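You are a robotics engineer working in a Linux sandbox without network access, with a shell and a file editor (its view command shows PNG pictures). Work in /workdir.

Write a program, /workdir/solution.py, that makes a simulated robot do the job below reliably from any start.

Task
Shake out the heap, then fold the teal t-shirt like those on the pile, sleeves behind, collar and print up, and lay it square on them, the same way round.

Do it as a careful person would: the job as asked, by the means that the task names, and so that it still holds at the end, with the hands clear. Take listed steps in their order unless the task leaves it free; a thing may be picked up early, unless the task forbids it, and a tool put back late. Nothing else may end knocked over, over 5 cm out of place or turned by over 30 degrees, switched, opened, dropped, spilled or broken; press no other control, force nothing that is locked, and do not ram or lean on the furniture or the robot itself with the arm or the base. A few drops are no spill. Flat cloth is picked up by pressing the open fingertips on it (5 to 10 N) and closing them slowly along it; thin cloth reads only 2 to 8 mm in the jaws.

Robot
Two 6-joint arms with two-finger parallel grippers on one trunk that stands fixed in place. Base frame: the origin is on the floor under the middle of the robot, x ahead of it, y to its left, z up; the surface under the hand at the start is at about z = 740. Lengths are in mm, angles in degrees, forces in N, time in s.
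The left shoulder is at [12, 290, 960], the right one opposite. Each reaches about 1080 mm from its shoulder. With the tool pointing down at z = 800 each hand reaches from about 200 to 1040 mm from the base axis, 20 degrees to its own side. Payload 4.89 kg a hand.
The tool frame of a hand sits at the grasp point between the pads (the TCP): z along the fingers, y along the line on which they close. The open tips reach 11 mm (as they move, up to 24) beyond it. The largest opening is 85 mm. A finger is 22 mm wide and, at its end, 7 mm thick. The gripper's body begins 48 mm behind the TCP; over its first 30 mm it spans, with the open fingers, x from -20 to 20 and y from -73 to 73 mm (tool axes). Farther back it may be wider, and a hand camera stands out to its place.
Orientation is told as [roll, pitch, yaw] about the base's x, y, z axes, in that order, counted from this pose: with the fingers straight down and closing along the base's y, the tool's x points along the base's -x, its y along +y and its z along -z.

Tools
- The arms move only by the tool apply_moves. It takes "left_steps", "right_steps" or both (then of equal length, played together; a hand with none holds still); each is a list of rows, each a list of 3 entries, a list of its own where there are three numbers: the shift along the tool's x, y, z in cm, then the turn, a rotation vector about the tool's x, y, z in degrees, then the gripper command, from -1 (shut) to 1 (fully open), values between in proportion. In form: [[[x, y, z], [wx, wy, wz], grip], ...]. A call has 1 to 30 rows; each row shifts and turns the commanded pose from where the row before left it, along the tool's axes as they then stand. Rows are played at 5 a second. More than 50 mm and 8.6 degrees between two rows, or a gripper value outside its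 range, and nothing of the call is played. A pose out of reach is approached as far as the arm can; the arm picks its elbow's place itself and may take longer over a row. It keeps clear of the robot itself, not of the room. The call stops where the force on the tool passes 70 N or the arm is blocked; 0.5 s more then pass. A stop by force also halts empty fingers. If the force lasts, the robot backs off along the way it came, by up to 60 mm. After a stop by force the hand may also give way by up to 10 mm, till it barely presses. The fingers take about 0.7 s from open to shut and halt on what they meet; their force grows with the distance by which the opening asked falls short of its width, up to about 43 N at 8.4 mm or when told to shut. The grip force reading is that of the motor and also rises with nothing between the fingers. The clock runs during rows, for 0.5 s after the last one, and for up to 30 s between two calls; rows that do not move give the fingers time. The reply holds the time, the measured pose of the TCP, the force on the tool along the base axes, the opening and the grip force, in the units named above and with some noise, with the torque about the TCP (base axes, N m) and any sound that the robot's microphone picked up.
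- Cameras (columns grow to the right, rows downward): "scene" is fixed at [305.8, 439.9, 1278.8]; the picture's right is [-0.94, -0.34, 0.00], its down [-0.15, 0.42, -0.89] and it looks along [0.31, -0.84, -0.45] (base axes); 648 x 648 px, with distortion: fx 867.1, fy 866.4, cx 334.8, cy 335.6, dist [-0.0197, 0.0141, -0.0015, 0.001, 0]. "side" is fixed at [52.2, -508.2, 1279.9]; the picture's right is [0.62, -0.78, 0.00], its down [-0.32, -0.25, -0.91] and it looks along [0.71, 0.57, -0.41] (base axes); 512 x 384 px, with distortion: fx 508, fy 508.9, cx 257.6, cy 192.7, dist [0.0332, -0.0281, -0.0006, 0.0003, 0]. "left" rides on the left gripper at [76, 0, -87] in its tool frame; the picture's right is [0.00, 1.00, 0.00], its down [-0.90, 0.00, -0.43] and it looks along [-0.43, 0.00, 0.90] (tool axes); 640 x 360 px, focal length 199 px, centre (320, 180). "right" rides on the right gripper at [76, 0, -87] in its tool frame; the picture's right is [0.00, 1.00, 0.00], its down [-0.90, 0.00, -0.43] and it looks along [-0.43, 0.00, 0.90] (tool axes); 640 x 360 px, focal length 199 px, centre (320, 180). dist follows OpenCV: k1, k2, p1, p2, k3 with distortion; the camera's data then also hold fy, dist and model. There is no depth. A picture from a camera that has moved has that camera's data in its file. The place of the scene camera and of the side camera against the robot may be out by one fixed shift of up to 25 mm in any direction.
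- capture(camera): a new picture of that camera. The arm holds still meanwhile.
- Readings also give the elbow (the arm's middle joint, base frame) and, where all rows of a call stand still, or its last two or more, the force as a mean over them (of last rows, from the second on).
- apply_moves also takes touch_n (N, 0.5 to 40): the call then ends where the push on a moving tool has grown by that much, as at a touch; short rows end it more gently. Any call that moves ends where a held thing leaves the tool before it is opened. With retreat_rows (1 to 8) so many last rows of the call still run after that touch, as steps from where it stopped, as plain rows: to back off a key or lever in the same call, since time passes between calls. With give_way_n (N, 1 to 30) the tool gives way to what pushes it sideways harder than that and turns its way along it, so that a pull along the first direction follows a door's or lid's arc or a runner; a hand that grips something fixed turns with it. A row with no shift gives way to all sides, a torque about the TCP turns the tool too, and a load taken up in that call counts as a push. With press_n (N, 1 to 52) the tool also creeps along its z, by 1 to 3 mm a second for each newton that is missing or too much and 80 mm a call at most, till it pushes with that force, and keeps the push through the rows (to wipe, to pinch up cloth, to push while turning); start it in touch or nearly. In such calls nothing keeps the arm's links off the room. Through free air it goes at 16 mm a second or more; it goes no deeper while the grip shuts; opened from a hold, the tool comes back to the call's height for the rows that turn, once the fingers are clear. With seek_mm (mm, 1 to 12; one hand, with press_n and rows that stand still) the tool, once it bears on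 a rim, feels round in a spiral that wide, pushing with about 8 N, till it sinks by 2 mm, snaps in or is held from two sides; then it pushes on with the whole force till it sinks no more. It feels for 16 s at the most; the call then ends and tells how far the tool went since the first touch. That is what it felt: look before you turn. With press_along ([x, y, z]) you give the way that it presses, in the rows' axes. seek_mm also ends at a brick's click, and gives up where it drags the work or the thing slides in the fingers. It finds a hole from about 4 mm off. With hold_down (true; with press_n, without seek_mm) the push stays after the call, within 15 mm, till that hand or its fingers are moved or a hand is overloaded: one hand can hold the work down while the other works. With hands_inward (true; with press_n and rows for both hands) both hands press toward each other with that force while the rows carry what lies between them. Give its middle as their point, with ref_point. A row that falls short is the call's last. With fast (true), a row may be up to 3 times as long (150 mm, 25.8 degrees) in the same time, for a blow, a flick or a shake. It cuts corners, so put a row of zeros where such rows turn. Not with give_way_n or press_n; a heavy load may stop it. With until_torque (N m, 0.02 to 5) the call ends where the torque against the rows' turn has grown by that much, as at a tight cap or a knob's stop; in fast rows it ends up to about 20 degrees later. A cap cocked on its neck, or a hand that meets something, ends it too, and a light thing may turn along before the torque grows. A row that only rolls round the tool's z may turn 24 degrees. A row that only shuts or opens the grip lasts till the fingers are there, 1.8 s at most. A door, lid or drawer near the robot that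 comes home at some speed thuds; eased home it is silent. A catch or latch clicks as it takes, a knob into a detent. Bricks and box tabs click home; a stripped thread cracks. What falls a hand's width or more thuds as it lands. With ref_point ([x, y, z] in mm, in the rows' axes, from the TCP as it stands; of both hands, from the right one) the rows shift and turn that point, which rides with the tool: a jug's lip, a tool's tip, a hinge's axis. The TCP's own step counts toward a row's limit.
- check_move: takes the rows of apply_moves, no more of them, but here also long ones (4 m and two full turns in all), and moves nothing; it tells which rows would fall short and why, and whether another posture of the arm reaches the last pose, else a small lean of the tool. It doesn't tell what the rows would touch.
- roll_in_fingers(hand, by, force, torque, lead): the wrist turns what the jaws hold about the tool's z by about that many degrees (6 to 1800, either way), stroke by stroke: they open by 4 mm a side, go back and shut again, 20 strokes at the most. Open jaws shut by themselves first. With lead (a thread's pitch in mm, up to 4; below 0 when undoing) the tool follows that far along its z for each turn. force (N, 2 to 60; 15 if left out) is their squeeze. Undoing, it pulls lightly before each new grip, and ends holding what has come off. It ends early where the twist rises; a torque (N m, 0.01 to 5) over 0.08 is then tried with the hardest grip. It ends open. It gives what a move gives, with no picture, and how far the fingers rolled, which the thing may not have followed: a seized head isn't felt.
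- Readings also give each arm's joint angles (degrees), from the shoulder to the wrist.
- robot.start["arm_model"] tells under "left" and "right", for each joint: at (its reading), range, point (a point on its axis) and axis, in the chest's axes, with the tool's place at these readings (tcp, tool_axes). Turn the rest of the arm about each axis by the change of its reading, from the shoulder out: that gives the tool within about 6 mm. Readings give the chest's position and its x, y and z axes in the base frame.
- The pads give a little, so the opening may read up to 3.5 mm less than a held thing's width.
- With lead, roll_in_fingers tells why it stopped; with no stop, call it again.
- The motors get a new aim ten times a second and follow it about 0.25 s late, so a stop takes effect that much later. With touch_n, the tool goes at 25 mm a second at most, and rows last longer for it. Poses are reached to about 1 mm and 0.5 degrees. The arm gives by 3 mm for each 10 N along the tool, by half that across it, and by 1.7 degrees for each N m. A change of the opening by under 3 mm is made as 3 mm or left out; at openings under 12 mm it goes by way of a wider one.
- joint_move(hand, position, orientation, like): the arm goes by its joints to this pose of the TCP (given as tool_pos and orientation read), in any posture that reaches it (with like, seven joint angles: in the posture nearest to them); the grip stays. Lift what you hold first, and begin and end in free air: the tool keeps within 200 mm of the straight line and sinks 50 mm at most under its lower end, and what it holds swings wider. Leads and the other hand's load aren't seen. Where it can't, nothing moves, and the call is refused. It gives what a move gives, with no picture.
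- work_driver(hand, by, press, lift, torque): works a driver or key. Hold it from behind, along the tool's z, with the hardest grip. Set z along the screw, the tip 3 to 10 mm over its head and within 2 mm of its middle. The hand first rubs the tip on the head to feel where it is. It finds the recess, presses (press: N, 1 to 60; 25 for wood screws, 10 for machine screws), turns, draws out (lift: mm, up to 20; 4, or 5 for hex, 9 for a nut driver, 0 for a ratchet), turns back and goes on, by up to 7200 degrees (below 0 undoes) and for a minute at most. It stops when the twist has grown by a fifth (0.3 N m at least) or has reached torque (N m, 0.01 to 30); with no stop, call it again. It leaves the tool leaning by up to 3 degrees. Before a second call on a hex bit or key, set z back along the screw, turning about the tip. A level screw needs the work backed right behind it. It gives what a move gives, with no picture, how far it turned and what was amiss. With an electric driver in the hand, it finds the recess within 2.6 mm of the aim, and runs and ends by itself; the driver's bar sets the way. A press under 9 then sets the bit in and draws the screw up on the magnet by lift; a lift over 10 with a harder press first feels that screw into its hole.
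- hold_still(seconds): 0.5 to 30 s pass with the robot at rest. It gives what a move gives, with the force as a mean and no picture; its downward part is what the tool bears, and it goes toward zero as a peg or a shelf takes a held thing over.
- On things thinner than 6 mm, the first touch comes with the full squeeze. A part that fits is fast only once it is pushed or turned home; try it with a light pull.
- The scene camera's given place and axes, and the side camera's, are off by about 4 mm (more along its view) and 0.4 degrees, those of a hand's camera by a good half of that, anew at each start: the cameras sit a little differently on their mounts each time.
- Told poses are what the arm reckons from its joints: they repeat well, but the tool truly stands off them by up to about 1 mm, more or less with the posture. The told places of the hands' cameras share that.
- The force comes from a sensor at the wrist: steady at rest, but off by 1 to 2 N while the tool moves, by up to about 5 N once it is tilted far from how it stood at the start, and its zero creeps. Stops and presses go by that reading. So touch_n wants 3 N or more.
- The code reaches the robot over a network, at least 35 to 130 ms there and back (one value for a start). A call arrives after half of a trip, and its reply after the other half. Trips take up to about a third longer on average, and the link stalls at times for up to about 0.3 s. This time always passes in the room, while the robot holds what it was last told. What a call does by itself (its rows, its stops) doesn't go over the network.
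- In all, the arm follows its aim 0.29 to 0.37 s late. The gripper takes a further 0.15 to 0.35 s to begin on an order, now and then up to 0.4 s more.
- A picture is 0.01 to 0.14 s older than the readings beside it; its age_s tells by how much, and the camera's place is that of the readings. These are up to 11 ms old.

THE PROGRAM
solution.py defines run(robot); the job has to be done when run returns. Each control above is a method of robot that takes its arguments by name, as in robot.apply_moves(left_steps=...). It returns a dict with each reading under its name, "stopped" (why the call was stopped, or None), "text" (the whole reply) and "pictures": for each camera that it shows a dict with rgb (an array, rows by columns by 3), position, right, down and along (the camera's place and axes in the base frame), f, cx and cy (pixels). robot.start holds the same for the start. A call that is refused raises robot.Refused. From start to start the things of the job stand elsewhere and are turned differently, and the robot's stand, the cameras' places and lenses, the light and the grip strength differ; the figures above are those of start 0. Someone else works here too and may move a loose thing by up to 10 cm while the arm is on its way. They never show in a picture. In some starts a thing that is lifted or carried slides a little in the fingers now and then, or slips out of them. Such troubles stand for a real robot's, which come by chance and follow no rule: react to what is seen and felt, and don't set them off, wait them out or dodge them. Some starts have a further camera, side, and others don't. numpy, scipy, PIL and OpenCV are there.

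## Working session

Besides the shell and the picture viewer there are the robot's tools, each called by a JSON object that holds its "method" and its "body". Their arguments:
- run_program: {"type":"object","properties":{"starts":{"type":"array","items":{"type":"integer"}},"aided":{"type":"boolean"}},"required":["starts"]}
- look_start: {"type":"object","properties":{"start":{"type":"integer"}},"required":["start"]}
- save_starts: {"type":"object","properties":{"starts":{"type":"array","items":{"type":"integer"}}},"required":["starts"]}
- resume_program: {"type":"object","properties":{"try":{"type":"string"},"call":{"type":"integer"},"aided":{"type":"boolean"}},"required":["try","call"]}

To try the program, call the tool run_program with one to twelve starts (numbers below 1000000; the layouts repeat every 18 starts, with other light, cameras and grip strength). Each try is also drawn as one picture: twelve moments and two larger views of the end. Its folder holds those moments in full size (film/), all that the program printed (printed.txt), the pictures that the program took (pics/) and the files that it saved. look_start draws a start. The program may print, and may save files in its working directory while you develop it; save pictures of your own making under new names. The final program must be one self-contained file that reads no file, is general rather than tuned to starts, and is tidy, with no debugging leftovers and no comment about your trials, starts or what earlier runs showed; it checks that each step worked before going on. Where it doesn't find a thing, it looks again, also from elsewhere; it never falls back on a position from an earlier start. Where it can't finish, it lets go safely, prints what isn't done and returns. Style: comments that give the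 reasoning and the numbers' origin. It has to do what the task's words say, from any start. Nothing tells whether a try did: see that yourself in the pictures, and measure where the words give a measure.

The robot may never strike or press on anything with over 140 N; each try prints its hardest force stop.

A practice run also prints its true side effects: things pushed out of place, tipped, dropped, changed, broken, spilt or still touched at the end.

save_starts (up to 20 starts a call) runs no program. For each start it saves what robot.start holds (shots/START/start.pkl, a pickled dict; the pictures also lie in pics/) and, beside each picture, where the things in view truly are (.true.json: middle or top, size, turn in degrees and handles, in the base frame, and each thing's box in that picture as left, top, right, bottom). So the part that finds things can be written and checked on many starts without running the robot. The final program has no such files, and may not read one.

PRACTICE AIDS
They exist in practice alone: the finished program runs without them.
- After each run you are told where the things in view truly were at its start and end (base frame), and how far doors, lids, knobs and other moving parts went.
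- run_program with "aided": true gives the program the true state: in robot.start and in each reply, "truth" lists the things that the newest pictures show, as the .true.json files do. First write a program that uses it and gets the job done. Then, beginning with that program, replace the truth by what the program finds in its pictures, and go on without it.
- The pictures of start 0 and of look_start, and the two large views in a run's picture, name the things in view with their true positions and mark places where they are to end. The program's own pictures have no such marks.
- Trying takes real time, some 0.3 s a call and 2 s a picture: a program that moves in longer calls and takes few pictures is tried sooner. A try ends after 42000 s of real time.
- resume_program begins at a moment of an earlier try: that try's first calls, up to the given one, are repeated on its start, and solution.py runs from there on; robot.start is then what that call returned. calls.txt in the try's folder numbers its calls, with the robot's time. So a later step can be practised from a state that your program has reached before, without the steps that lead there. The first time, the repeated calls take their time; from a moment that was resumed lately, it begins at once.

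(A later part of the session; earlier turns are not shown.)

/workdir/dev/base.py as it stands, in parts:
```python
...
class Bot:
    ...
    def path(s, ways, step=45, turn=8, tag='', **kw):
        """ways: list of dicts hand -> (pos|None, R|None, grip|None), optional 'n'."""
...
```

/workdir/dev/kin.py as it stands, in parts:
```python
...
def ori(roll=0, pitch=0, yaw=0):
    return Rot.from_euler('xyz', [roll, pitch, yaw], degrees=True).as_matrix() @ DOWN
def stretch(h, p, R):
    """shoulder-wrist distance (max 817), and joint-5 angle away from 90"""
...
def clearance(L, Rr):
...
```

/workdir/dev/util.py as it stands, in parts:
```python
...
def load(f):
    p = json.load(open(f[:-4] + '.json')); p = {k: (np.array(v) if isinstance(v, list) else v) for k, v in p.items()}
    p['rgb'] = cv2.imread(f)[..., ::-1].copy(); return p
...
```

```bash
cd /workdir && cat dev/see.py dev/shape.py
```

```text
"""Shake out the heaped t-shirt, fold it like those on the pile and lay it square on them.

1. Shake out. The shirt is hung by a loose end, then by that end and the one farthest from it, then by its two
   hem corners. Laid down from there it lies flat, print down, with the collar toward the robot.
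2. Fold. Each side goes onto the back together with its sleeve; then the hem is brought to the collar.
3. Stack. The packet is lifted by its fold and laid on the pile, loose ends first. That turns it over, so that
   collar and print are up and the collar points away from the robot.

All is measured with the hand cameras, which are the best calibrated and can be brought right over the cloth.
Lengths are in mm and angles in degrees, in the robot's base frame; a heading counts from x toward y.
"""
import time, pickle #DEV
import cv2
import numpy as np
from scipy import ndimage
from scipy.spatial.transform import Rotation

# ---------------------------------------------------------------------------------------------------------------
# Seeing: the pictures are redrawn as one plan of the table, on which cloth is told by its colour.

TABLE_Z = 740.0
CELL = 2.0                        # about one pixel of a hand camera from 400 mm up
X_FAR, Y_LEFT = 1300.0, 900.0     # the plan covers all that the arms can reach
GRID_X, GRID_Y = np.meshgrid(np.arange(X_FAR, 100, -CELL), np.arange(Y_LEFT, -1000, -CELL), indexing='ij')
GRID = np.stack([GRID_X, GRID_Y], -1)
# The pixels of a hand camera that its own open fingers cover.
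OWN_FINGERS = np.array([(0, 360), (0, 345), (115, 272), (165, 260), (225, 205), (262, 205), (262, 262), (250, 314),
                        (390, 314), (380, 262), (380, 205), (418, 205), (478, 260), (528, 272), (640, 345),
                        (640, 360)], np.int32)


def unit(degrees):
    return np.array([np.cos(np.radians(degrees)), np.sin(np.radians(degrees))])


def heading(vector):
    return float(np.degrees(np.arctan2(vector[1], vector[0])))


def wrap(degrees, period=360.0):
    return (degrees + period / 2) % period - period / 2


def to_cell(xy):
    xy = np.asarray(xy, float)
    return np.stack([(Y_LEFT - xy[..., 1]) / CELL, (X_FAR - xy[..., 0]) / CELL], -1)


def from_cell(cell):
    cell = np.asarray(cell, float)
    return np.stack([X_FAR - cell[..., 1] * CELL, Y_LEFT - cell[..., 0] * CELL], -1)


def disc(radius):
    n = 2 * int(round(radius / CELL)) + 1
    return cv2.getStructuringElement(cv2.MORPH_ELLIPSE, (n, n))


def grow(mask, mm):
    return cv2.distanceTransform((~mask).astype(np.uint8), cv2.DIST_L2, 5) * CELL <= mm


def area(mask):
    return mask.sum() * CELL ** 2


def filled(polygon):
    return cv2.fillPoly(np.zeros(GRID_X.shape, np.uint8), [np.round(to_cell(polygon)).astype(np.int32)], 1) > 0


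def hull(mask):
    return filled(cv2.convexHull(GRID[mask].astype(np.float32))[:, 0])


def pieces(mask, least):
    """The connected parts of a mask that cover at least so many mm2, the largest first."""
    labels, _ = ndimage.label(mask)
    sizes = np.bincount(labels.ravel())[1:] * CELL ** 2
    return [labels == i + 1 for i in np.argsort(-sizes) if sizes[i] >= least]


def project(picture, points):
    rays = points - picture['position']
    scale = picture['f'] / np.maximum(rays @ picture['along'], 1e-3)
    return picture['cx'] + scale * (rays @ picture['right']), picture['cy'] + scale * (rays @ picture['down'])


def balanced(picture):
    """The picture without its colour cast. The table is grey, and fills most of the rows above the fingers."""
    rgb = picture['rgb'].astype(np.float32) + 1
    level = rgb.mean(-1)
    grey = (np.ptp(rgb, axis=-1) < 0.3 * level) & (level > 60) & (level < 245)
    grey[210:] = False
    cast = np.median(rgb[grey] / level[grey][:, None], axis=0) if grey.sum() > 500 else np.ones(3)
    return (rgb / cast).astype(np.float32)


class View:
    """A plan of the level z; each spot is taken from the nearest camera that sees it."""

    def __init__(self, pictures, z=TABLE_Z + 4):
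        points = np.dstack([GRID, np.full(GRID_X.shape, z)])
        self.rgb = np.zeros(points.shape, np.float32)
        nearest = np.full(GRID_X.shape, np.inf)
        for picture in pictures:
            columns, rows = (a.astype(np.float32) for a in project(picture, points))
            clear = np.ones(picture['rgb'].shape[:2], np.uint8)
            cv2.fillPoly(clear, [OWN_FINGERS], 0)
            clear[[0, -1]] = clear[:, [0, -1]] = 0
            away = np.linalg.norm(points - picture['position'], axis=-1)
            take = (cv2.remap(clear, columns, rows, cv2.INTER_NEAREST) > 0) & (away < nearest)
            self.rgb[take] = cv2.remap(balanced(picture), columns, rows, cv2.INTER_LINEAR)[take]
            nearest[take] = away[take]
        self.seen = np.isfinite(nearest)
        r, g, b = np.moveaxis(cv2.GaussianBlur(self.rgb, (0, 0), 0.7) + 1, -1, 0)
        # Ratios hold in any light. Green over red is 0.3 on teal and 0 on grey, so a blurred edge lies halfway.
        self.teal = self.seen & ((g - r) / (g + r) > 0.15) & (g > 0.98 * b) & (g > 22)
        # Green over blue is 0.08 on teal and at least 0.2 on the yellow print, even where that is overexposed.
        # (g - b) / (r - b) is at least 0.7 on the print and 0.5 on wood and cardboard.
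        warm = ((g - b) / (g + b) > 0.13) & (r > 0.85 * g)
        self.yellow = self.seen & warm & (g - b > 0.62 * (r - b)) & grow(self.teal, 25)
        self.grey = self.seen & (np.ptp([r, g, b], axis=0) < 0.2 * g) & (g > 45)
        cloth = cv2.morphologyEx((self.teal | self.yellow).astype(np.uint8), cv2.MORPH_OPEN, disc(2))
        self.cloth = ndimage.binary_fill_holes(cloth)

    def gears(self):
        """The middles of the printed gears of which at least half shows (a whole one covers 7000 mm2)."""
        return [GRID[gear].mean(0) for gear in pieces(ndimage.binary_fill_holes(self.yellow), 3500)]


# ---------------------------------------------------------------------------------------------------------------
# Shapes: the outlines of the flat and of the folded shirt, and how they are found in a plan.

class Frame:
    """A place on the table: v runs along its heading and u to the left of that."""

    def __init__(self, origin, angle):
        self.origin, self.angle = np.asarray(origin, float), float(angle)
        self.axes = np.array([unit(angle + 90), unit(angle)])

    def xy(self, uv):
        return self.origin + np.asarray(uv, float) @ self.axes

    def uv(self, xy):
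        return (np.asarray(xy, float) - self.origin) @ self.axes.T


class Pattern:
    """A symmetric outline, given as the named parts of its half with u > 0 and sampled every 12 mm."""

    def __init__(self, half):
        whole = [(name, side, np.array(line, float)[::side] * [side, 1])
                 for side in (1, -1) for name, line in half[::side]]
        self.corners = np.vstack([line for _, _, line in whole])
        samples = []
        for name, side, line in whole:
            for start, step in zip(line, np.diff(line, axis=0)):
                n = max(1, round(np.linalg.norm(step) / 12))
                outward = np.array([step[1], -step[0]]) / np.linalg.norm(step)
                samples += [(start + (i + 0.5) / n * step, outward, name, side) for i in range(n)]
        self.points, self.normals, self.names, self.sides = (np.array(column) for column in zip(*samples))


# The garment's own measures. Flat, v runs from the collar to the hem; folded, from the fold to the collar.
TEE = Pattern([('collar', [(0, 17), (30, 13), (55, 0)]),
               ('shoulder', [(55, 0), (75, 15), (149, 45)]),
               ('sleeve', [(149, 45), (198, 70), (273, 123), (217, 215), (179, 204)]),
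               ('side', [(179, 204), (177, 481)]),
               ('hem', [(177, 481), (0, 481)])])
FOLDED = Pattern([('fold', [(0, -113), (99, -110)]),
                  ('side', [(99, -110), (101, 105)]),
                  ('top', [(101, 105), (0, 108)])])
GEAR = np.array([4.0, -43.0])     # the middle of the print on a folded shirt
PILE_Z = TABLE_Z + 39             # the pile's top: two folded shirts


def border(mask):
    lines, _ = cv2.findContours(mask.astype(np.uint8), cv2.RETR_EXTERNAL, cv2.CHAIN_APPROX_NONE)
    return from_cell(max(lines, key=len)[:, 0])


def sample(field, xy):
    return ndimage.map_coordinates(field, np.moveaxis(to_cell(xy), -1, 0)[::-1], order=1, mode='nearest')


class Fit(Frame):
    """Where a pattern lies best on a piece of cloth, of which parts may be turned in.

    about: the heading that it must have within 35 degrees. anchor: (uv, xy), a point of it and where that lies.
    Places and turns are complex numbers here, so that many guesses are refined at once.
    """

    def __init__(self, mask, pattern, about=None, anchor=None):
        inside = mask.astype(np.uint8)
        outer, inner = (cv2.distanceTransform(part, cv2.DIST_L2, 5) for part in (1 - inside, inside))
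        field = CELL * (outer - inner + inside - 0.5)       # distance from the cloth's edge, negative on the cloth
        rim = border(mask) @ [1, 1j]
        points, normals = pattern.points @ [1j, 1], pattern.normals @ [1j, 1]

        # Each guess lays one point of the pattern on one point of the rim, edge along edge.
        along = np.roll(rim, -8) - np.roll(rim, 8)
        turn = (-1j * along / np.maximum(abs(along), 1e-6))[::6, None] / normals[::3]
        shift = rim[::6, None] - turn * points[::3]
        likely = abs(wrap(np.degrees(np.angle(turn)) - (about or 0))) <= (180 if about is None else 35)
        if anchor:
            miss = abs(shift + turn * (anchor[0] @ [1j, 1]) - anchor[1] @ [1, 1j])
            likely &= miss <= max(25, miss.min())
        turn, shift = turn[likely][:, None], shift[likely][:, None]

        def match(tolerance, every=1):
            """A point counts where the cloth's edge is near it and runs the same way."""
            p, n = shift + turn * points[::every], turn * normals[::every]
            before, behind = (sample(field, np.stack([q.real, q.imag], -1)) for q in (p + 6 * n, p - 6 * n))
            gap = (before + behind) / 2
            return np.clip((before - behind) / 10, 0, 1) ** 2 * np.exp(-(gap / tolerance) ** 2), gap, p, n

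        # The best guesses are refined by damped least squares; a turn counts as the shift that it makes at 200 mm.
        best = np.argsort(-match(14, 2)[0].sum(1))[:120]
        turn, shift = turn[best], shift[best]
        for tolerance in (25, 20, 15, 12, 10, 8, 8, 8):
            weight, gap, p, n = match(tolerance)
            slope = np.stack([n.real, n.imag, ((p - shift).conj() * n).imag / 200], -1)
            normal = np.einsum('hp,hpi,hpj->hij', weight, slope, slope) + 0.3 * np.eye(3)
            step = -np.linalg.solve(normal, np.einsum('hp,hpi->hi', weight * gap, slope)[..., None])
            shift, turn = shift + step[:, 0] + 1j * step[:, 1], turn * np.exp(1j * step[:, 2] / 200)

        # Cloth can be missing from the pattern but can hardly lie outside it, so that share of the rim counts against.
        weight = match(10)[0]
        corners = pattern.corners[:, ::-1].astype(np.float32)
        spill = np.array([np.mean([cv2.pointPolygonTest(corners, (q.real, q.imag), True) < -20 for q in guess])
                          for guess in (rim[::12] - shift) / turn])
        best = np.argmax(weight.mean(1) - 0.5 * spill)
        super().__init__([shift[best, 0].real, shift[best, 0].imag], np.degrees(np.angle(turn[best, 0])))
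        self.pattern, self.weight, self.spill = pattern, weight[best], spill[best]

    def share(self):
        """The share of the pattern's outline that the cloth's edge follows."""
        return float(self.weight.mean())

    def shares(self, name):
        """The same for one part of the outline, on each side of the pattern; the poorer side comes first."""
        part = self.pattern.names == name
        return sorted(self.weight[part & (self.pattern.sides == side)].mean() for side in (1, -1))


class Outline:
    """The edges of a piece of cloth, measured in a frame."""

    def __init__(self, mask, frame):
        self.uv = frame.uv(border(mask))
        self.frame = frame #DEV

    def extreme(self, axis, sign, at):
        """The median over five neighbouring cuts, so that a small notch or tip doesn't count."""
        cuts = [self.uv[abs(self.uv[:, 1 - axis] - (at + shift)) < 2.5, axis] for shift in (-8, -4, 0, 4, 8)]
        found = [(sign * cut).max() for cut in cuts if len(cut)]
        if not found:
            raise Trouble('a part of the shirt is not where it belongs')
        return sign * float(np.median(found))

    def side(self, sign, v):
        return self.extreme(0, sign, v)

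    def end(self, sign, u):
        return self.extreme(1, sign, u)

    def side_line(self, sign, v0, v1):
        """One side as a straight line, u over v."""
        rows = np.arange(v0, v1, 16.0)
        return np.polynomial.Polynomial.fit(rows, [self.side(sign, v) for v in rows], 1).convert()


def loose_end(mask):
    """The spot and the heading of the part that stands out most from a heap: the one with the least cloth round it."""
    rim, cloth = border(mask), GRID[mask]
    crowd = sum(cv2.filter2D(mask.astype(np.float32), -1, disc(r) / disc(r).sum()) for r in (50, 80))
    lobe = cloth[np.linalg.norm(cloth - rim[np.argmin(sample(crowd, rim))], axis=1) < 75]
    outward = heading(lobe.mean(0) - cloth.mean(0))
    reach = lobe @ unit(outward)
    return lobe[reach > reach.max() - 35].mean(0), outward


def find_pile(view):
    """The pile is the cloth round a gear that fits the folded outline; the gear also tells which way round it lies."""
    fits = [Fit(view.cloth & (np.linalg.norm(GRID - gear, axis=-1) < 230), FOLDED, anchor=(GEAR, gear))
            for gear in view.gears()]
    return max((fit for fit in fits if fit.share() > 0.5), key=Fit.share, default=None)


def near_edge(view, pile):
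    """The x of the table's near edge, found in the 500 mm to the left of the pile.

    Should the colours mislead, the pile bounds it: that lies wholly on the table, and near this edge.
    """
    top = cv2.morphologyEx((view.grey | grow(view.cloth, 20)).astype(np.uint8), cv2.MORPH_OPEN, disc(10)) > 0
    column, row = to_cell(pile.origin).astype(int)
    edge = np.median([GRID_X[row + np.argmin(top[row:, c]), c] for c in range(column - 250, column, 4)])
    return float(np.clip(edge, pile.origin[0] - 260, pile.origin[0] - 150))
```

```bash
cd /workdir && for s in 19 14 23 8; do echo "=== $s"; grep -v "truth" runs/015_start$s/log.txt | grep -n -B7 -A5 SHORT | cut -c1-230 | head -60; done
```

```text
=== 19
18-  pic left t=24.5 [[[456, 155, 742], [579, 42, 742], [831, -27, 770], [372, 43, 741]], [629, 13, 742]] 0.38 794.0
19-strip length 469.03581678942516
20-  [  597] t=27.7   | l [385, 48, 743] [0, 0, -10] F[0.8, 0.4, 0.4] o55.2 | r [832, -22, 772] [0, 0, 60] F[-0.1, -0.4, 0.5] o6.0
21-  [  798] t=33.8 {'press_n': 7.0}  | l [386, 48, 742] [0, 0, -9] F[1.5, 0.2, 7.1] o3.7 | r [832, -22, 772] [0, 0, 60] F[-0.3, -0.6, 0.3] o6.0
22-  [  891] t=36.5   | l [619, 422, 1107] [0, 0, -91] F[-0.2, -0.5, -0.4] o3.7 | r [616, -34, 1110] [0, 0, -21] F[-0.2, 0.5, -0.1] o6.0
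23-  [  957] t=38.5   | l [619, 422, 1107] [0, 0, -90] F[0.0, -1.0, 0.0] o3.7 | r [617, -34, 1110] [0, 0, -21] F[-0.3, -0.2, 0.8] o6.0
24-  [ 1075] t=41.8   | l [326, 423, 764] [0, 0, -90] F[0.8, -0.1, 0.2] o3.7 | r [308, -33, 755] [0, 0, -21] F[0.4, -0.3, 0.6] o6.0
25:     SHORT left 18
26-  [ 1133] t=43.7   | l [326, 424, 824] [0, 0, -90] F[-0.1, -0.4, 0.1] o29.7 | r [308, -33, 815] [0, 0, -21] F[-0.1, 0.0, 0.0] o29.9
27-  [ 1140] t=45.6   | l [443, 334, 1150] [0, 5, 0] F[0.0, 0.6, 0.0] o85.1 | r [442, 55, 1151] [0, 5, 0] F[-0.1, -0.3, 0.4] o85.1
28-  pic left t=45.6 [[[657, 283, 742], [576, -52, 751], [304, -38, 755], [330, 446, 741]], [389, 180, 742]] 0.71 784.0
29-  pic right t=45.6 [[[657, 283, 742], [576, -52, 751], [304, -38, 755], [330, 446, 741]], [389, 180, 742]] 0.71 784.0
30-free [147. 205.] -11 0.47 spill 0.00 collar:0.0/0.0 shoulder:0.0/0.0 sleeve:0.1/0.3 side:0.6/0.9 hem:0.8/0.9 printed False
--
69-  [ 2868] t=122.5   | l [600, 340, 1150] [0, 5, 0] F[0.2, 0.3, 0.5] o85.1 | r [599, 60, 1150] [0, 5, 0] F[0.1, 0.1, 0.4] o84.9
70-  pic left t=122.5 [[[863, 234, 760], [870, 147, 757], [508, 144, 756], [495, 275, 751]], [399, 204, 742]] 0.56 776.0
71-  pic right t=122.5 [[[863, 234, 760], [870, 147, 757], [508, 144, 756], [495, 275, 751]], [399, 204, 742]] 0.56 776.0
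72-side -1 edges {'sleeve': -109, 'hem': -102} lines {'sleeve': -106, 'hem': -90} [] L[96, 97, 96, 97, 95, 89] R[-108, -109, -110, -109, -106, -105] ends[[15, 3, 16, 6, 19], [485, 483, 486, 490, 493]] top 776.0 neck [-0. 15.]
73-  [ 2884] t=125.2   | l [852, 268, 747] [0, 0, -91] F[-0.2, 0.2, 1.0] o32.4 | r [856, 115, 750] [0, -24, 89] F[-0.8, -0.4, 1.5] o32.4
74-  [ 3063] t=131.3 {'press_n': 7.0}  | l [852, 268, 744] [0, 0, -91] F[-1.0, -0.2, 5.9] o3.9 | r [857, 118, 748] [0, -24, 89] F[-1.3, -0.8, 7.3] o3.7
75-  [ 3161] t=134.6   | l [450, 273, 832] [42, 0, -91] F[0.4, 0.3, 2.2] o3.7 | r [442, 125, 827] [-47, -21, 98] F[0.9, 0.4, 0.8] o3.2
76:     SHORT left 26
77:     SHORT right 21
78-  [ 3207] t=136.1   | l [449, 273, 831] [43, 0, -90] F[0.5, 0.4, 2.4] o29.7 | r [433, 125, 816] [-55, -20, 100] F[0.5, 0.0, -0.2] o30.4
79:     SHORT left 75
80:     SHORT right 61
81-  [ 3219] t=137.7   | l [449, 273, 831] [43, 0, -91] F[-0.3, 0.5, 2.5] o39.6 | r [427, 64, 859] [-40, -28, 84] F[0.8, -0.1, 0.0] o39.1
82:     SHORT left 96
83:     SHORT right 301
84-  pic right t=137.7 [[[396, 236, 752], [391, 161, 749], [517, 142, 752], [504, 273, 749]], [408, 203, 742]] 0.27 789.0
85-pile again
86-TROUBLE a move was not carried out (row 1 steps farther than a row can; nothing moved)
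87-  [ 3221] t=139.5   | l [449, 273, 831] [43, 0, -90] F[-0.5, 0.6, 2.7] o29.7 | r [428, 65, 889] [-40, -28, 85] F[-0.3, 0.0, 0.1] o30.4
88-  [ 3221] t=140.4   | l [449, 273, 831] [43, 0, -90] F[0.0, 0.1, 2.4] o29.7 | r [429, 65, 919] [-40, -28, 84] F[-0.1, -0.1, -0.2] o30.4
=== 14
69-  pic left t=118.2 [[[863, 217, 760], [866, 92, 757], [508, 93, 759], [509, 240, 754]], [401, 153, 742]] 0.56 775.0
70-  pic right t=118.2 [[[863, 217, 760], [866, 92, 757], [508, 93, 759], [509, 240, 754]], [401, 153, 742]] 0.56 775.0
71-side -1 edges {'sleeve': -108, 'hem': -101} lines {'sleeve': -99, 'hem': -81} [] L[102, 104, 105, 106, 96, 89] R[-108, -108, -107, -110, -110, -105] ends[[15, 2, 23, 14, 20], [481, 484, 485, 490, 492]] top 775.0 neck [-1. 18.]
72-  [ 2726] t=122.1   | l [849, 213, 748] [0, 0, -92] F[0.7, -0.4, 0.9] o40.5 | r [853, 65, 751] [0, -9, 88] F[0.7, -0.1, 0.2] o40.0
73-  [ 2786] t=124.0 {'press_n': 7.0}  | l [848, 212, 745] [0, 0, -92] F[-1.2, -0.3, 7.0] o4.1 | r [852, 67, 743] [0, -9, 88] F[0.0, -0.7, 6.3] o3.2
74-  [ 2898] t=127.5   | l [433, 228, 761] [35, 0, -92] F[0.0, -1.4, -0.3] o4.1 | r [429, 77, 762] [-35, -8, 91] F[0.2, -0.4, -0.4] o3.2
75-  [ 2960] t=129.5   | l [400, 230, 778] [35, 0, -92] F[-0.2, -1.4, -0.7] o29.9 | r [389, 80, 799] [-35, -8, 91] F[0.4, -0.5, -1.4] o29.9
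76:     SHORT left 17
77:     SHORT right 10
78-  [ 2992] t=131.1   | l [402, 232, 784] [34, -1, -90] F[0.0, -1.5, 0.2] o40.8 | r [403, 10, 855] [-24, -15, 74] F[0.1, -0.5, -0.9] o41.1
79:     SHORT left 124
80:     SHORT right 288
81-  pic right t=131.1 [[[395, 225, 742], [385, 104, 742], [517, 91, 756], [517, 237, 750]], [411, 150, 742]] 0.28 778.0
82-pile again
83-TROUBLE a move was not carried out (row 1 steps farther than a row can; nothing moved)
84-  [ 2994] t=133.1   | l [402, 232, 784] [34, -1, -90] F[-0.5, -1.3, 0.3] o29.9 | r [403, 10, 885] [-24, -15, 74] F[0.0, -0.8, -1.2] o29.9
85-  [ 2995] t=134.1   | l [402, 232, 784] [34, -1, -90] F[-0.7, -1.3, 0.6] o29.9 | r [403, 10, 907] [-24, -15, 74] F[-0.1, -0.3, -1.3] o29.9
=== 23
69-  pic left t=116.4 [[[892, 150, 763], [873, 85, 766], [538, 57, 752], [558, 137, 758]], [417, 125, 743]] 0.53 779.0
70-  pic right t=116.4 [[[892, 150, 763], [873, 85, 766], [538, 57, 752], [558, 137, 758]], [417, 125, 743]] 0.53 779.0
71-side -1 edges {'sleeve': -107, 'hem': -90} lines {'sleeve': -106, 'hem': -80} [] L[97, 97, 95, 97, 95, 92] R[-106, -107, -105, -101, -97, -90] ends[[16, 0, 15, 9, 18], [493, 490, 487, 487, 490]] top 779.0 neck [-6. 18.]
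72-  [ 2700] t=120.0   | l [875, 188, 747] [0, 0, -91] F[0.4, -0.2, 0.2] o32.0 | r [868, 42, 749] [0, -12, 89] F[-0.3, -0.3, 0.3] o32.4
73-  [ 2901] t=126.1 {'press_n': 7.0}  | l [876, 188, 745] [0, 0, -91] F[0.4, 0.3, 6.7] o4.4 | r [869, 45, 745] [0, -12, 89] F[-2.1, -1.6, 7.5] o3.2
74-  [ 3028] t=129.7   | l [446, 196, 769] [51, 0, -91] F[-1.1, 3.0, -0.3] o3.9 | r [443, 49, 765] [-52, -10, 94] F[-1.0, -0.5, 0.1] o2.1
75-  [ 3073] t=131.2   | l [446, 196, 769] [51, 0, -91] F[-0.8, 3.1, -0.3] o29.9 | r [443, 49, 765] [-52, -10, 94] F[-1.4, -0.6, 0.2] o29.9
76:     SHORT left 50
77:     SHORT right 50
78-  [ 3115] t=133.5   | l [478, 317, 1121] [0, 0, 0] F[-0.5, -0.4, 0.0] o85.1 | r [590, -283, 1083] [0, 5, 0] F[-0.4, -0.5, -0.3] o85.1
79-  pic right t=133.5 [[[406, 154, 745], [424, 93, 745], [548, 54, 750], [567, 136, 757]], [427, 123, 743]] 0.27 779.0
80-  [ 3118] t=135.9   | l [575, 261, 1129] [0, 5, 0] F[-0.3, -0.4, 0.1] o85.1 | r [574, -19, 1128] [0, 5, 0] F[0.0, -0.6, -0.4] o85.1
81-  pic left t=135.9 [[[406, 154, 745], [424, 93, 745], [548, 54, 750], [567, 136, 757]], [427, 123, 743]] 0.27 779.0
82-  pic right t=135.9 [[[406, 154, 745], [424, 93, 745], [548, 54, 750], [567, 136, 757]], [427, 123, 743]] 0.27 779.0
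=== 8
18-  pic left t=24.9 [[[468, 187, 742], [583, 53, 742], [831, -23, 769], [399, 94, 745]], [640, 23, 742]] 0.35 795.0
19-strip length 449.81677653510195
20-  [  601] t=28.2   | l [422, 103, 742] [0, 0, -17] F[0.1, -0.3, 0.0] o54.7 | r [831, -22, 770] [0, 0, 60] F[0.1, 0.4, -0.2] o5.8
21-  [  670] t=30.4 {'press_n': 7.0}  | l [423, 102, 742] [0, 0, -17] F[-0.2, -1.3, 8.5] o3.2 | r [831, -22, 770] [0, 0, 60] F[0.3, 0.3, -0.2] o5.8
22-  [  750] t=32.7   | l [625, 389, 1109] [0, 1, -90] F[0.4, -1.0, 0.5] o3.2 | r [627, -40, 1109] [0, 0, -13] F[1.1, 0.5, -0.9] o5.8
23-  [  815] t=34.8   | l [626, 389, 1109] [0, 0, -90] F[0.5, -0.9, -0.3] o3.2 | r [627, -40, 1110] [0, 0, -13] F[0.5, 0.4, -0.4] o5.8
24-  [  927] t=38.2   | l [328, 389, 759] [0, 0, -90] F[0.4, -0.4, 0.9] o3.2 | r [317, -41, 755] [0, 0, -13] F[0.8, 1.0, 0.2] o5.8
25:     SHORT left 13
26-  [  967] t=39.5   | l [328, 390, 820] [0, 0, -90] F[0.2, -0.8, 0.4] o29.9 | r [316, -41, 815] [0, 0, -13] F[0.3, 0.0, -0.4] o29.5
27-  [  985] t=41.3   | l [451, 316, 1151] [0, 5, 0] F[0.3, -0.5, 0.1] o85.3 | r [451, 35, 1150] [0, 5, 0] F[0.2, -0.1, -0.3] o85.3
28-  pic left t=41.3 [[[667, 263, 742], [588, -75, 751], [320, -54, 755], [324, 408, 741]], [418, 150, 742]] 0.67 781.0
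29-  pic right t=41.3 [[[667, 263, 742], [588, -75, 751], [320, -54, 755], [324, 408, 741]], [418, 150, 742]] 0.67 781.0
30-free [160. 185.] -11 0.42 spill 0.00 collar:0.0/0.0 shoulder:0.0/0.0 sleeve:0.0/0.1 side:0.7/0.9 hem:0.9/0.9 printed False
--
70-  pic left t=126.5 [[[862, 230, 753], [859, 164, 759], [503, 98, 753], [493, 239, 749]], [395, 177, 742]] 0.55 775.0
71-  pic right t=126.5 [[[862, 230, 753], [859, 164, 759], [503, 98, 753], [493, 239, 749]], [395, 177, 742]] 0.55 775.0
72-side -1 edges {'sleeve': -113, 'hem': -89} lines {'sleeve': -105, 'hem': -79} [] L[92, 97, 98, 103, 102, 97] R[-118, -113, -108, -103, -98, -91] ends[[11, -1, 22, 11, 23], [485, 481, 482, 487, 491]] top 775.0 neck [-0. 13.]
73-  [ 2896] t=130.2   | l [844, 260, 747] [0, 0, -87] F[0.3, -0.1, 0.3] o39.6 | r [851, 115, 750] [0, -24, 93] F[0.0, 0.1, 1.1] o40.0
74-  [ 3006] t=133.7 {'press_n': 7.0}  | l [846, 260, 745] [1, 0, -87] F[-1.3, -0.5, 7.3] o4.3 | r [851, 119, 748] [0, -24, 93] F[-1.2, 0.2, 7.9] o4.7
75-  [ 3119] t=137.1   | l [434, 242, 781] [49, 0, -87] F[-0.4, 0.8, 2.1] o4.3 | r [441, 93, 773] [-53, -20, 104] F[-0.1, 1.4, 1.6] o4.3
76-  [ 3165] t=138.8   | l [434, 242, 781] [49, 0, -87] F[-0.7, 1.6, 2.6] o30.2 | r [441, 93, 773] [-53, -20, 104] F[-0.5, 0.9, 1.4] o30.2
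77:     SHORT left 54
78:     SHORT right 53
79-  [ 3203] t=142.0   | l [481, 340, 1119] [0, 0, 0] F[0.4, 0.2, 0.7] o85.3 | r [419, -259, 1080] [0, 5, 0] F[0.6, 0.0, 0.0] o85.3
80-  pic right t=142.0 [[[394, 198, 743], [404, 137, 744], [516, 98, 750], [506, 237, 749]], [408, 175, 742]] 0.28 778.0
81-  [ 3205] t=143.7   | l [557, 315, 1128] [0, 5, 0] F[0.5, -1.0, -0.4] o85.3 | r [557, 35, 1129] [0, 5, 0] F[0.3, 0.2, 0.0] o85.3
82-  pic left t=143.7 [[[394, 198, 743], [404, 137, 744], [516, 98, 750], [506, 237, 749]], [408, 175, 742]] 0.28 778.0
83-  pic right t=143.7 [[[394, 198, 743], [404, 137, 744], [516, 98, 750], [506, 237, 749]], [408, 175, 742]] 0.28 778.0
```

```bash
cd /workdir && cat dev/kin.py dev/fake3.py dev/scene.py dev/dry.py; ls runs/015_start19 runs/015_start19/film; tail -12 runs/015_start19/calls.txt | cut -c1-300
```

```text
import numpy as np
from scipy.spatial.transform import Rotation as Rot
DOWN = np.diag([-1.0, 1.0, -1.0])
def ori(roll=0, pitch=0, yaw=0):
    return Rot.from_euler('xyz', [roll, pitch, yaw], degrees=True).as_matrix() @ DOWN
def stretch(h, p, R):
    """shoulder-wrist distance (max 817), and joint-5 angle away from 90"""
    sg = 1 if h == 'left' else -1
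    a = R[:, 2]; W = np.array(p, float) - 242 * a - [60, sg * 420, 960]
    r = np.hypot(W[0], W[1]); 
    th = np.arctan2(W[1], W[0]) + sg * np.arcsin(min(1, 134 / r))
    e = np.array([np.cos(th), np.sin(th), 0]); n = np.array([-np.sin(th), np.cos(th), 0])
    ax = np.cross(a, n); s5 = np.linalg.norm(ax); ax /= s5
    P = W - 100 * ax
    return np.hypot(P @ e, P[2]), np.degrees(np.arcsin(a @ n))
if __name__ == '__main__':
    print(stretch('right', [599.4, -55.3, 1334.6], ori()))
    print(stretch('left', [552.0, 96.6, 1065.9], ori()))
    for pit in (0,-30,-60,-90):
        print(pit,[ [int(stretch('left',[x,y,z],ori(0,pit,0))[0]) for z in (1300,1400,1500,1600)] for x,y in ((600,0),(600,200),(750,200),(500,200))])
    for p in ([780,-420,790],[780,-310,790],[560,-420,790]):
        print(p,[int(stretch('left',p,ori(0,pit,-48))[0]) for pit in (0,-30,-45,-60,-80)])

def links(h, p, R):
    """capsules (a, b, r) of one arm for TCP p and tool axes R"""
    sg = 1 if h == 'left' else -1
    B = np.array([60, sg * 420, 960.]); a = R[:, 2]; W = np.array(p, float) - 242 * a - B
    r = np.hypot(W[0], W[1]); th = np.arctan2(W[1], W[0]) + sg * np.arcsin(min(1, 134 / r))
    e = np.array([np.cos(th), np.sin(th), 0]); n = np.array([-np.sin(th), np.cos(th), 0]); z = np.array([0, 0, 1.])
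    ax = np.cross(a, n); ax /= np.linalg.norm(ax)
    P = W - 100 * ax; Q = P + sg * 134 * n
    d = min(np.linalg.norm(Q), 816.9); al = np.arctan2(Q[2], Q @ e) + np.arccos((425 ** 2 + d * d - 392 ** 2) / (2 * 425 * d))
    E = 425 * (np.cos(al) * e + np.sin(al) * z); o = -sg * 138 * n
    p = np.array(p, float)
    return [(B + o, B + E + o, 55), (B + E + o, B + E, 60), (B + E, B + Q, 42), (B + Q + sg * 20 * n, B + P, 42), (B + P - 20 * ax, B + W, 42), (B + W - 20 * a, p - 90 * a, 42),
            (p - 65 * a - 40 * R[:, 1], p - 65 * a + 40 * R[:, 1], 22), (p - 60 * a, p + 12 * a, 22), (p - 87 * a + 76 * R[:, 0], p - 100 * a, 25)]
NAMES = 'upper elbow fore w1 w2 w3 body fingers cam'.split()
T = np.linspace(0, 1, 12)[:, None]
def clearance(L, Rr):
    A = links('left', *L); Bq = links('right', *Rr); best = (1e9,)
    for i, (a, b, r) in enumerate(A):
        pa = a + T * (b - a)
        for j, (c, d, s) in enumerate(Bq):
            dist = np.linalg.norm(pa[:, None] - (c + T * (d - c))[None], axis=-1).min() - r - s
            if dist < best[0]: best = (round(dist), NAMES[i], NAMES[j])
    return best
"""Offline run of the whole job on synthetic scenes."""
import sys; sys.path.insert(0,'/workdir/dev')
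from fake import *
import glob
os.makedirs('/tmp/fake', exist_ok=True); os.chdir('/tmp/fake')
g = {}; exec(open('/workdir/solution.py').read() + open('/workdir/dev/scene.py').read(), g); n = int(sys.argv[1]); f = Fake(n); f.g = g; g['VERBOSE'] = False
things = sum((json.load(open(x))['things'] for x in sorted(glob.glob(f'/workdir/shots/{n}/pics/*.true.json'))), []); f.start['truth'] = things
pile = g['Frame'](*[(t['centre'][:2], t['yaw'] + 89) for t in things if t['name'].startswith('folded') and t['centre'][2] > 760][0])
near = {4: 490, 5: 400, 13: 383, 12: 390, 17: 440, 0: 340, 6: 340, 10: 300, 16: 390, 7: 330, 14: 290}.get(n, 245)
g['near_edge'] = lambda *a: near
def picture(self, hand):
    if hand not in g['HANDS']: return
    j = g['JOB'][0]; j.first = pile
    if not hasattr(j, 'near'): j.near = near
    if not hasattr(j, 'middle'): j.middle = 0
    return g['synthetic'](self, hand)
g['Arms'].picture = picture
g['run'](f)
print(open('log.txt').read())

# ---- synthetic scenes for rehearsals (dev only)
STAGE = [0]; JOB = []
_pinch, _init = Arms.pinch, Job.__init__
def pinch(self, *a, **k): STAGE[0] += 1; return _pinch(self, *a, **k)
def init(self, robot): _init(self, robot); JOB.append(self)
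Arms.pinch, Job.__init__ = pinch, init
def synthetic(arms, hand):
    j = JOB[0]; t = STAGE[0]; near, y = j.near or 0, j.middle or 0; R = arms.axes(hand); p = np.array(arms.state[hand + '_tool_pos'])
    pic = dict(position=p + R @ [76, 0, -87], right=R @ [0, 1, 0], down=R @ [-.9, 0, -.436], along=R @ [-.436, 0, .9], f=199., cx=320., cy=180.)
    F = Frame((max(near + 485, 850) - 463, y), 0); c = TEE.corners.copy(); half = 106 - (c[:, 1] - 135) * 9 / 325
    if t == 0: shirt = np.array(HEAPS[LAYOUT[0]]) + [(100, 0), (0, 70), (10, 130), (-50, 130), (-40, 70), (-100, 0), (0, -70)]
    elif t == 1: shirt = Frame(arms.tip('right')[:2], 155).xy([(0, 0), (80, 380), (0, 480), (-80, 380)])
    elif t == 2: shirt = (Frame((near - 90, y + 35), -9) if True else Frame((max(near + 60, 370) + 520, y), 180)).xy(np.array([p for p in TEE.corners if p[1] > 100]))
    elif t <= 7:
        c[:, 0] = np.clip(c[:, 0], -half if t == 7 else -265, half if t >= 5 else 265); shirt = F.xy(c)
    elif t == 8: shirt = F.xy([(104, 10), (104, 245), (-104, 245), (-104, 10)])
    else: shirt = j.pile.xy(FOLDED.corners)
    im = np.full((360, 640, 3), 170, np.uint8); teal = (70, 170, 140); pile = Frame(j.pile.origin, j.pile.angle - 1.5) if j.pile else j.first
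    for poly, z, col in ((shirt, 743, teal), (pile.xy(FOLDED.corners), 779, teal), (pile.xy([(44, -3), (44, -83), (-36, -83), (-36, -3)]), 779, (220, 210, 60))):
        poly = np.array(poly, float); poly = np.vstack([np.linspace(a, b, 30) for a, b in zip(poly, np.roll(poly, -1, 0))])
        u, v = project(pic, np.c_[poly, np.full(len(poly), z)]); cv2.fillPoly(im, [np.clip(np.c_[u, v] * 8, -30000, 30000).round().astype(np.int32)], col, shift=3)
    return dict(pic, rgb=im)
LAYOUT = [0]
_choose = choose
def choose(robot): LAYOUT[0] = layout(robot); _choose(robot)
VERBOSE = False
_reach, _move, _pic = Arms.reaching, Arms.move, Arms.picture
def reaching(self, hand, p):
    p = p.copy(); tcp, axes, o = _reach(self, hand, p); return tcp + [0, 0, max(0, 860 - p[2])], axes, o
def move(self, *legs, **kw):
    kw.pop('press_n', None); kw.pop('touch_n', None)
    try: _move(self, *legs, **kw)
    except Trouble as e: print('BLOCK', STAGE[0], self.state['t'], str(e)[:90], [np.round(self.aim[h][:6]).astype(int).tolist() for h in HANDS])
    for h in HANDS:
        e = np.linalg.norm(self.tip(h)[:2] - self.aim[h][:2])
        if e > 6: say('SHORT', STAGE[0], h, round(e))
def picture(self, hand):
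    if hand not in HANDS: return
    if STAGE[0] == 0: return _pic(self, hand)
    return synthetic(self, hand)
Arms.reaching, Arms.move, Arms.picture, Arms.holds = reaching, move, picture, lambda s, h: True
runs/015_start19:
calls.txt
film.png
log.txt
printed.txt
solution.py
v01_look.png
v02_strip.png
v03_look.png
v04_look.png
v05_look.png
v06_look.png
57 120.8 s apply_moves
58 122.5 s apply_moves
59 122.6 s capture
60 122.7 s capture
61 125.2 s apply_moves
62 131.3 s apply_moves
63 134.6 s apply_moves
64 136.1 s apply_moves
65 137.7 s apply_moves
66 137.8 s capture
67 139.5 s apply_moves
68 140.4 s apply_movesls: cannot access 'runs/015_start19/film': No such file or directory
```

```bash
cd /workdir/dev && cat > /tmp/s.py <<'E'
import sys,re,glob; sys.path.insert(0,'/workdir/dev')
from kin import *
import pickle
st=pickle.load(open('/workdir/shots/0/start.pkl','rb')); print(st['arm_model']['left']['range'], st['arm_model']['right']['range'])
for f in sorted(glob.glob('/workdir/runs/01[45]_*/log.txt')):
    L=[l for l in open(f) if 'truth' not in l]
    lo=[1e9,1e9]
    for i,l in enumerate(L):
        m=re.findall(r'\| (l|r) (\[.*?\]) (\[.*?\]) F',l)
        if len(m)==2:
            out=[];P=[]
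            for k,(h,p,o) in enumerate(m):
                h='left' if h=='l' else 'right'; R=ori(*eval(o)); p=np.array(eval(p))-24*R[:,2]
                s=stretch(h,p,R); out.append((int(s[0]),int(s[1]))); P.append((p,R))
                if not(i+1<len(L) and 'SHORT' in L[i+1]): lo[k]=min(lo[k],int(s[0]))
            if i+1<len(L) and 'SHORT' in L[i+1]: print(f.split('/')[-2], l.split('|')[0].strip(), out, clearance(*P), L[i+1].strip())
    print(f.split('/')[-2],'least ok',lo)
E
python3 /tmp/s.py; cat fake.py
```

```text
[[-170.0, 170.0], [-95.0, 112.0], [0.0, 0.0], [2.0, 164.0], [-66.0, 273.0], [-170.0, 170.0], [-175.0, 175.0]] [[-170.0, 170.0], [-95.0, 112.0], [0.0, 0.0], [2.0, 164.0], [-66.0, 273.0], [-170.0, 170.0], [-175.0, 175.0]]
015_start14 [ 2960] t=129.5 [(145, 6), (393, -22)] (83, 'w3', 'w3') SHORT left 17
015_start14 [ 2992] t=131.1 [(147, 6), (356, -13)] (157, 'w3', 'body') SHORT left 124
015_start14 least ok [147, 338]
015_start19 [ 1075] t=41.8 [(147, 0), (345, 0)] (258, 'upper', 'cam') SHORT left 18
015_start19 [ 3161] t=134.6 [(144, 1), (411, -18)] (106, 'w3', 'w3') SHORT left 26
015_start19 [ 3207] t=136.1 [(143, 2), (415, -25)] (108, 'w3', 'w3') SHORT left 75
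015_start19 [ 3219] t=137.7 [(140, 1), (356, -17)] (160, 'w3', 'w3') SHORT left 96
015_start19 least ok [143, 357]
015_start20 least ok [194, 197]
015_start21 least ok [197, 171]
015_start22 least ok [268, 289]
015_start23 [ 3073] t=131.2 [(209, 16), (385, -29)] (83, 'w3', 'w3') SHORT left 50
015_start23 least ok [209, 341]
015_start25 least ok [150, 261]
015_start28 least ok [186, 250]
015_start29 least ok [197, 195]
015_start35 least ok [197, 356]
015_start36 least ok [274, 272]
015_start8 [  927] t=38.2 [(149, 0), (343, 0)] (275, 'upper', 'cam') SHORT left 13
015_start8 [ 3165] t=138.8 [(169, 14), (388, -15)] (106, 'w3', 'w3') SHORT left 54
015_start8 least ok [169, 196]
"""Kinematic stand-in: checks row limits and code paths, no cloth."""
import pickle, numpy as np, json, sys, os
from scipy.spatial.transform import Rotation as Rot
sys.path.insert(0,'/workdir/dev'); import kin, cv2
DOWN = np.diag([-1.0, 1.0, -1.0])
class Fake:
    class Refused(Exception): pass
    def __init__(s, n):
        s.start = pickle.load(open(f'/workdir/shots/{n}/start.pkl', 'rb'))
        s.start['truth'] = json.load(open(f'/workdir/shots/{n}/pics/000_right.true.json'))['things']
        s.s = dict(s.start); s.n = 0
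    def apply_moves(s, left_steps=None, right_steps=None, fast=False, **kw):
        if fast: assert 'press_n' not in kw
        if left_steps and right_steps: assert len(left_steps) == len(right_steps)
        P = {h: [(np.array(s.s[h + '_tool_pos']), Rot.from_euler('xyz', s.s[h + '_orientation'], degrees=True).as_matrix() @ DOWN)] for h in ('left', 'right')}
        for h, rows in (('left', left_steps), ('right', right_steps)):
            if not rows: continue
            assert 1 <= len(rows) <= 30
            p = np.array(s.s[h + '_tool_pos']); R = Rot.from_euler('xyz', s.s[h + '_orientation'], degrees=True).as_matrix() @ DOWN
            for a, w, g in rows:
                k = 3 if fast else 1
                assert np.linalg.norm(a) <= 5 * k and np.linalg.norm(w) <= 8.6 * k and -1 <= g <= 1, (a, w, g)
                p = p + R @ np.array(a) * 10; R = R @ Rot.from_rotvec(w, degrees=True).as_matrix(); P[h].append((p, R))
            s.s[h + '_tool_pos'] = p.tolist(); s.s[h + '_orientation'] = Rot.from_matrix(R @ DOWN).as_euler('xyz', degrees=True).tolist()
            s.s[h + '_opening'] = round(max(4.0, (g + 1) * 42.5), 1); n = len(rows)
        cl = min(kin.clearance(P['left'][min(i, len(P['left']) - 1)], P['right'][min(i, len(P['right']) - 1)]) for i in range(n + 1))
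        st = max(kin.stretch(h, *q)[0] for h in P for q in P[h]); low = min((q[0] - 87 * q[1][:, 2] + 76 * q[1][:, 0])[2] for h in P for q in P[h])
        if cl[0] < 50 or st > 812 or low < 790: s.g['say']('   !!! clearance', cl, 'stretch', round(st), 'cam z', round(low))
        s.s['t'] = round(s.s['t'] + 0.2 * n + 0.6, 1); s.s['pictures'] = {}
        return dict(s.s)
    def capture(s, camera):
        pic = dict(s.start['pictures'][camera])
        if camera in ('left', 'right'):
            p = np.array(s.s[camera + '_tool_pos']); R = Rot.from_euler('xyz', s.s[camera + '_orientation'], degrees=True).as_matrix() @ DOWN
            pic.update(position=p + R @ [76, 0, -87], right=R @ [0, 1, 0], down=R @ [-.9, 0, -.436], along=R @ [-.436, 0, .9])
            im = np.full((360, 640, 3), (150, 100, 50), np.uint8)
            for poly, z, col in s.g['fake_scene'](s):
                poly = np.array(poly, float); poly = np.vstack([np.linspace(a, b, 30) for a, b in zip(poly, np.roll(poly, -1, 0))])
                u, v = s.g['project'](pic, np.c_[poly, np.full(len(poly), z)]); cv2.fillPoly(im, [np.clip(np.c_[u, v], -3000, 3000).round().astype(np.int32)], col)
            pic['rgb'] = im
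        return dict(truth=s.start['truth'], pictures={camera: pic})
    def hold_still(s, seconds): s.s['t'] += seconds; return dict(s.s)
if __name__ == '__main__':
    os.makedirs('/tmp/fake', exist_ok=True); os.chdir('/tmp/fake')
    g = {}; exec(open('/workdir/solution.py').read(), g); n = int(sys.argv[1]); f = Fake(n); f.g = g; g['FAKE'] = True
    import glob
    things = sum((json.load(open(x))['things'] for x in sorted(glob.glob(f'/workdir/shots/{n}/pics/*.true.json'))), []); f.start['truth'] = things
    pile = g['Frame'](*[(t['centre'][:2], t['yaw'] + 90) for t in things if t['name'].startswith('folded') and t['centre'][2] > 760][0]); heap = np.array(g['HEAPS'][n])
    near = {4: 490, 5: 400, 13: 383, 12: 390, 17: 440, 0: 340, 6: 340, 10: 300}.get(n, 245); teal = (70, 170, 140)
    def scene(s):
        cy = max(pile.xy(g['FOLDED'].corners)[:, 1].max() + 315, 0); t = g['NSHOT'][0]
        if t < 2: shirt = heap + [(100, 0), (0, 70), (10, 130), (-50, 130), (-40, 70), (-100, 0), (0, -70)]
        elif t == 2: tip = np.array(s.s['right_tool_pos'][:2]); shirt = g['Frame'](tip, 155).xy([(0, 0), (80, 380), (0, 480), (-80, 380)])
        elif t == 3: shirt = g['Frame']((near - 90, cy + 35), -9).xy(np.array([p for p in g['TEE'].corners if p[1] > 100]))
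        else: shirt = g['Frame']((max(near + 485, 850) - 463, cy), 0).xy(g['TEE'].corners)
        return [([(near, 600), (near + 800, 600), (near + 800, -750), (near, -750)], 740, (170, 170, 170)), (pile.xy(g['FOLDED'].corners), 781, teal),
                (pile.xy([(40, 0), (40, -80), (-40, -80), (-40, 0)]), 781, (220, 210, 60)), (shirt, 743, teal)]
    g['fake_scene'] = scene; g['run'](f)
    print(open('log.txt').read())
```

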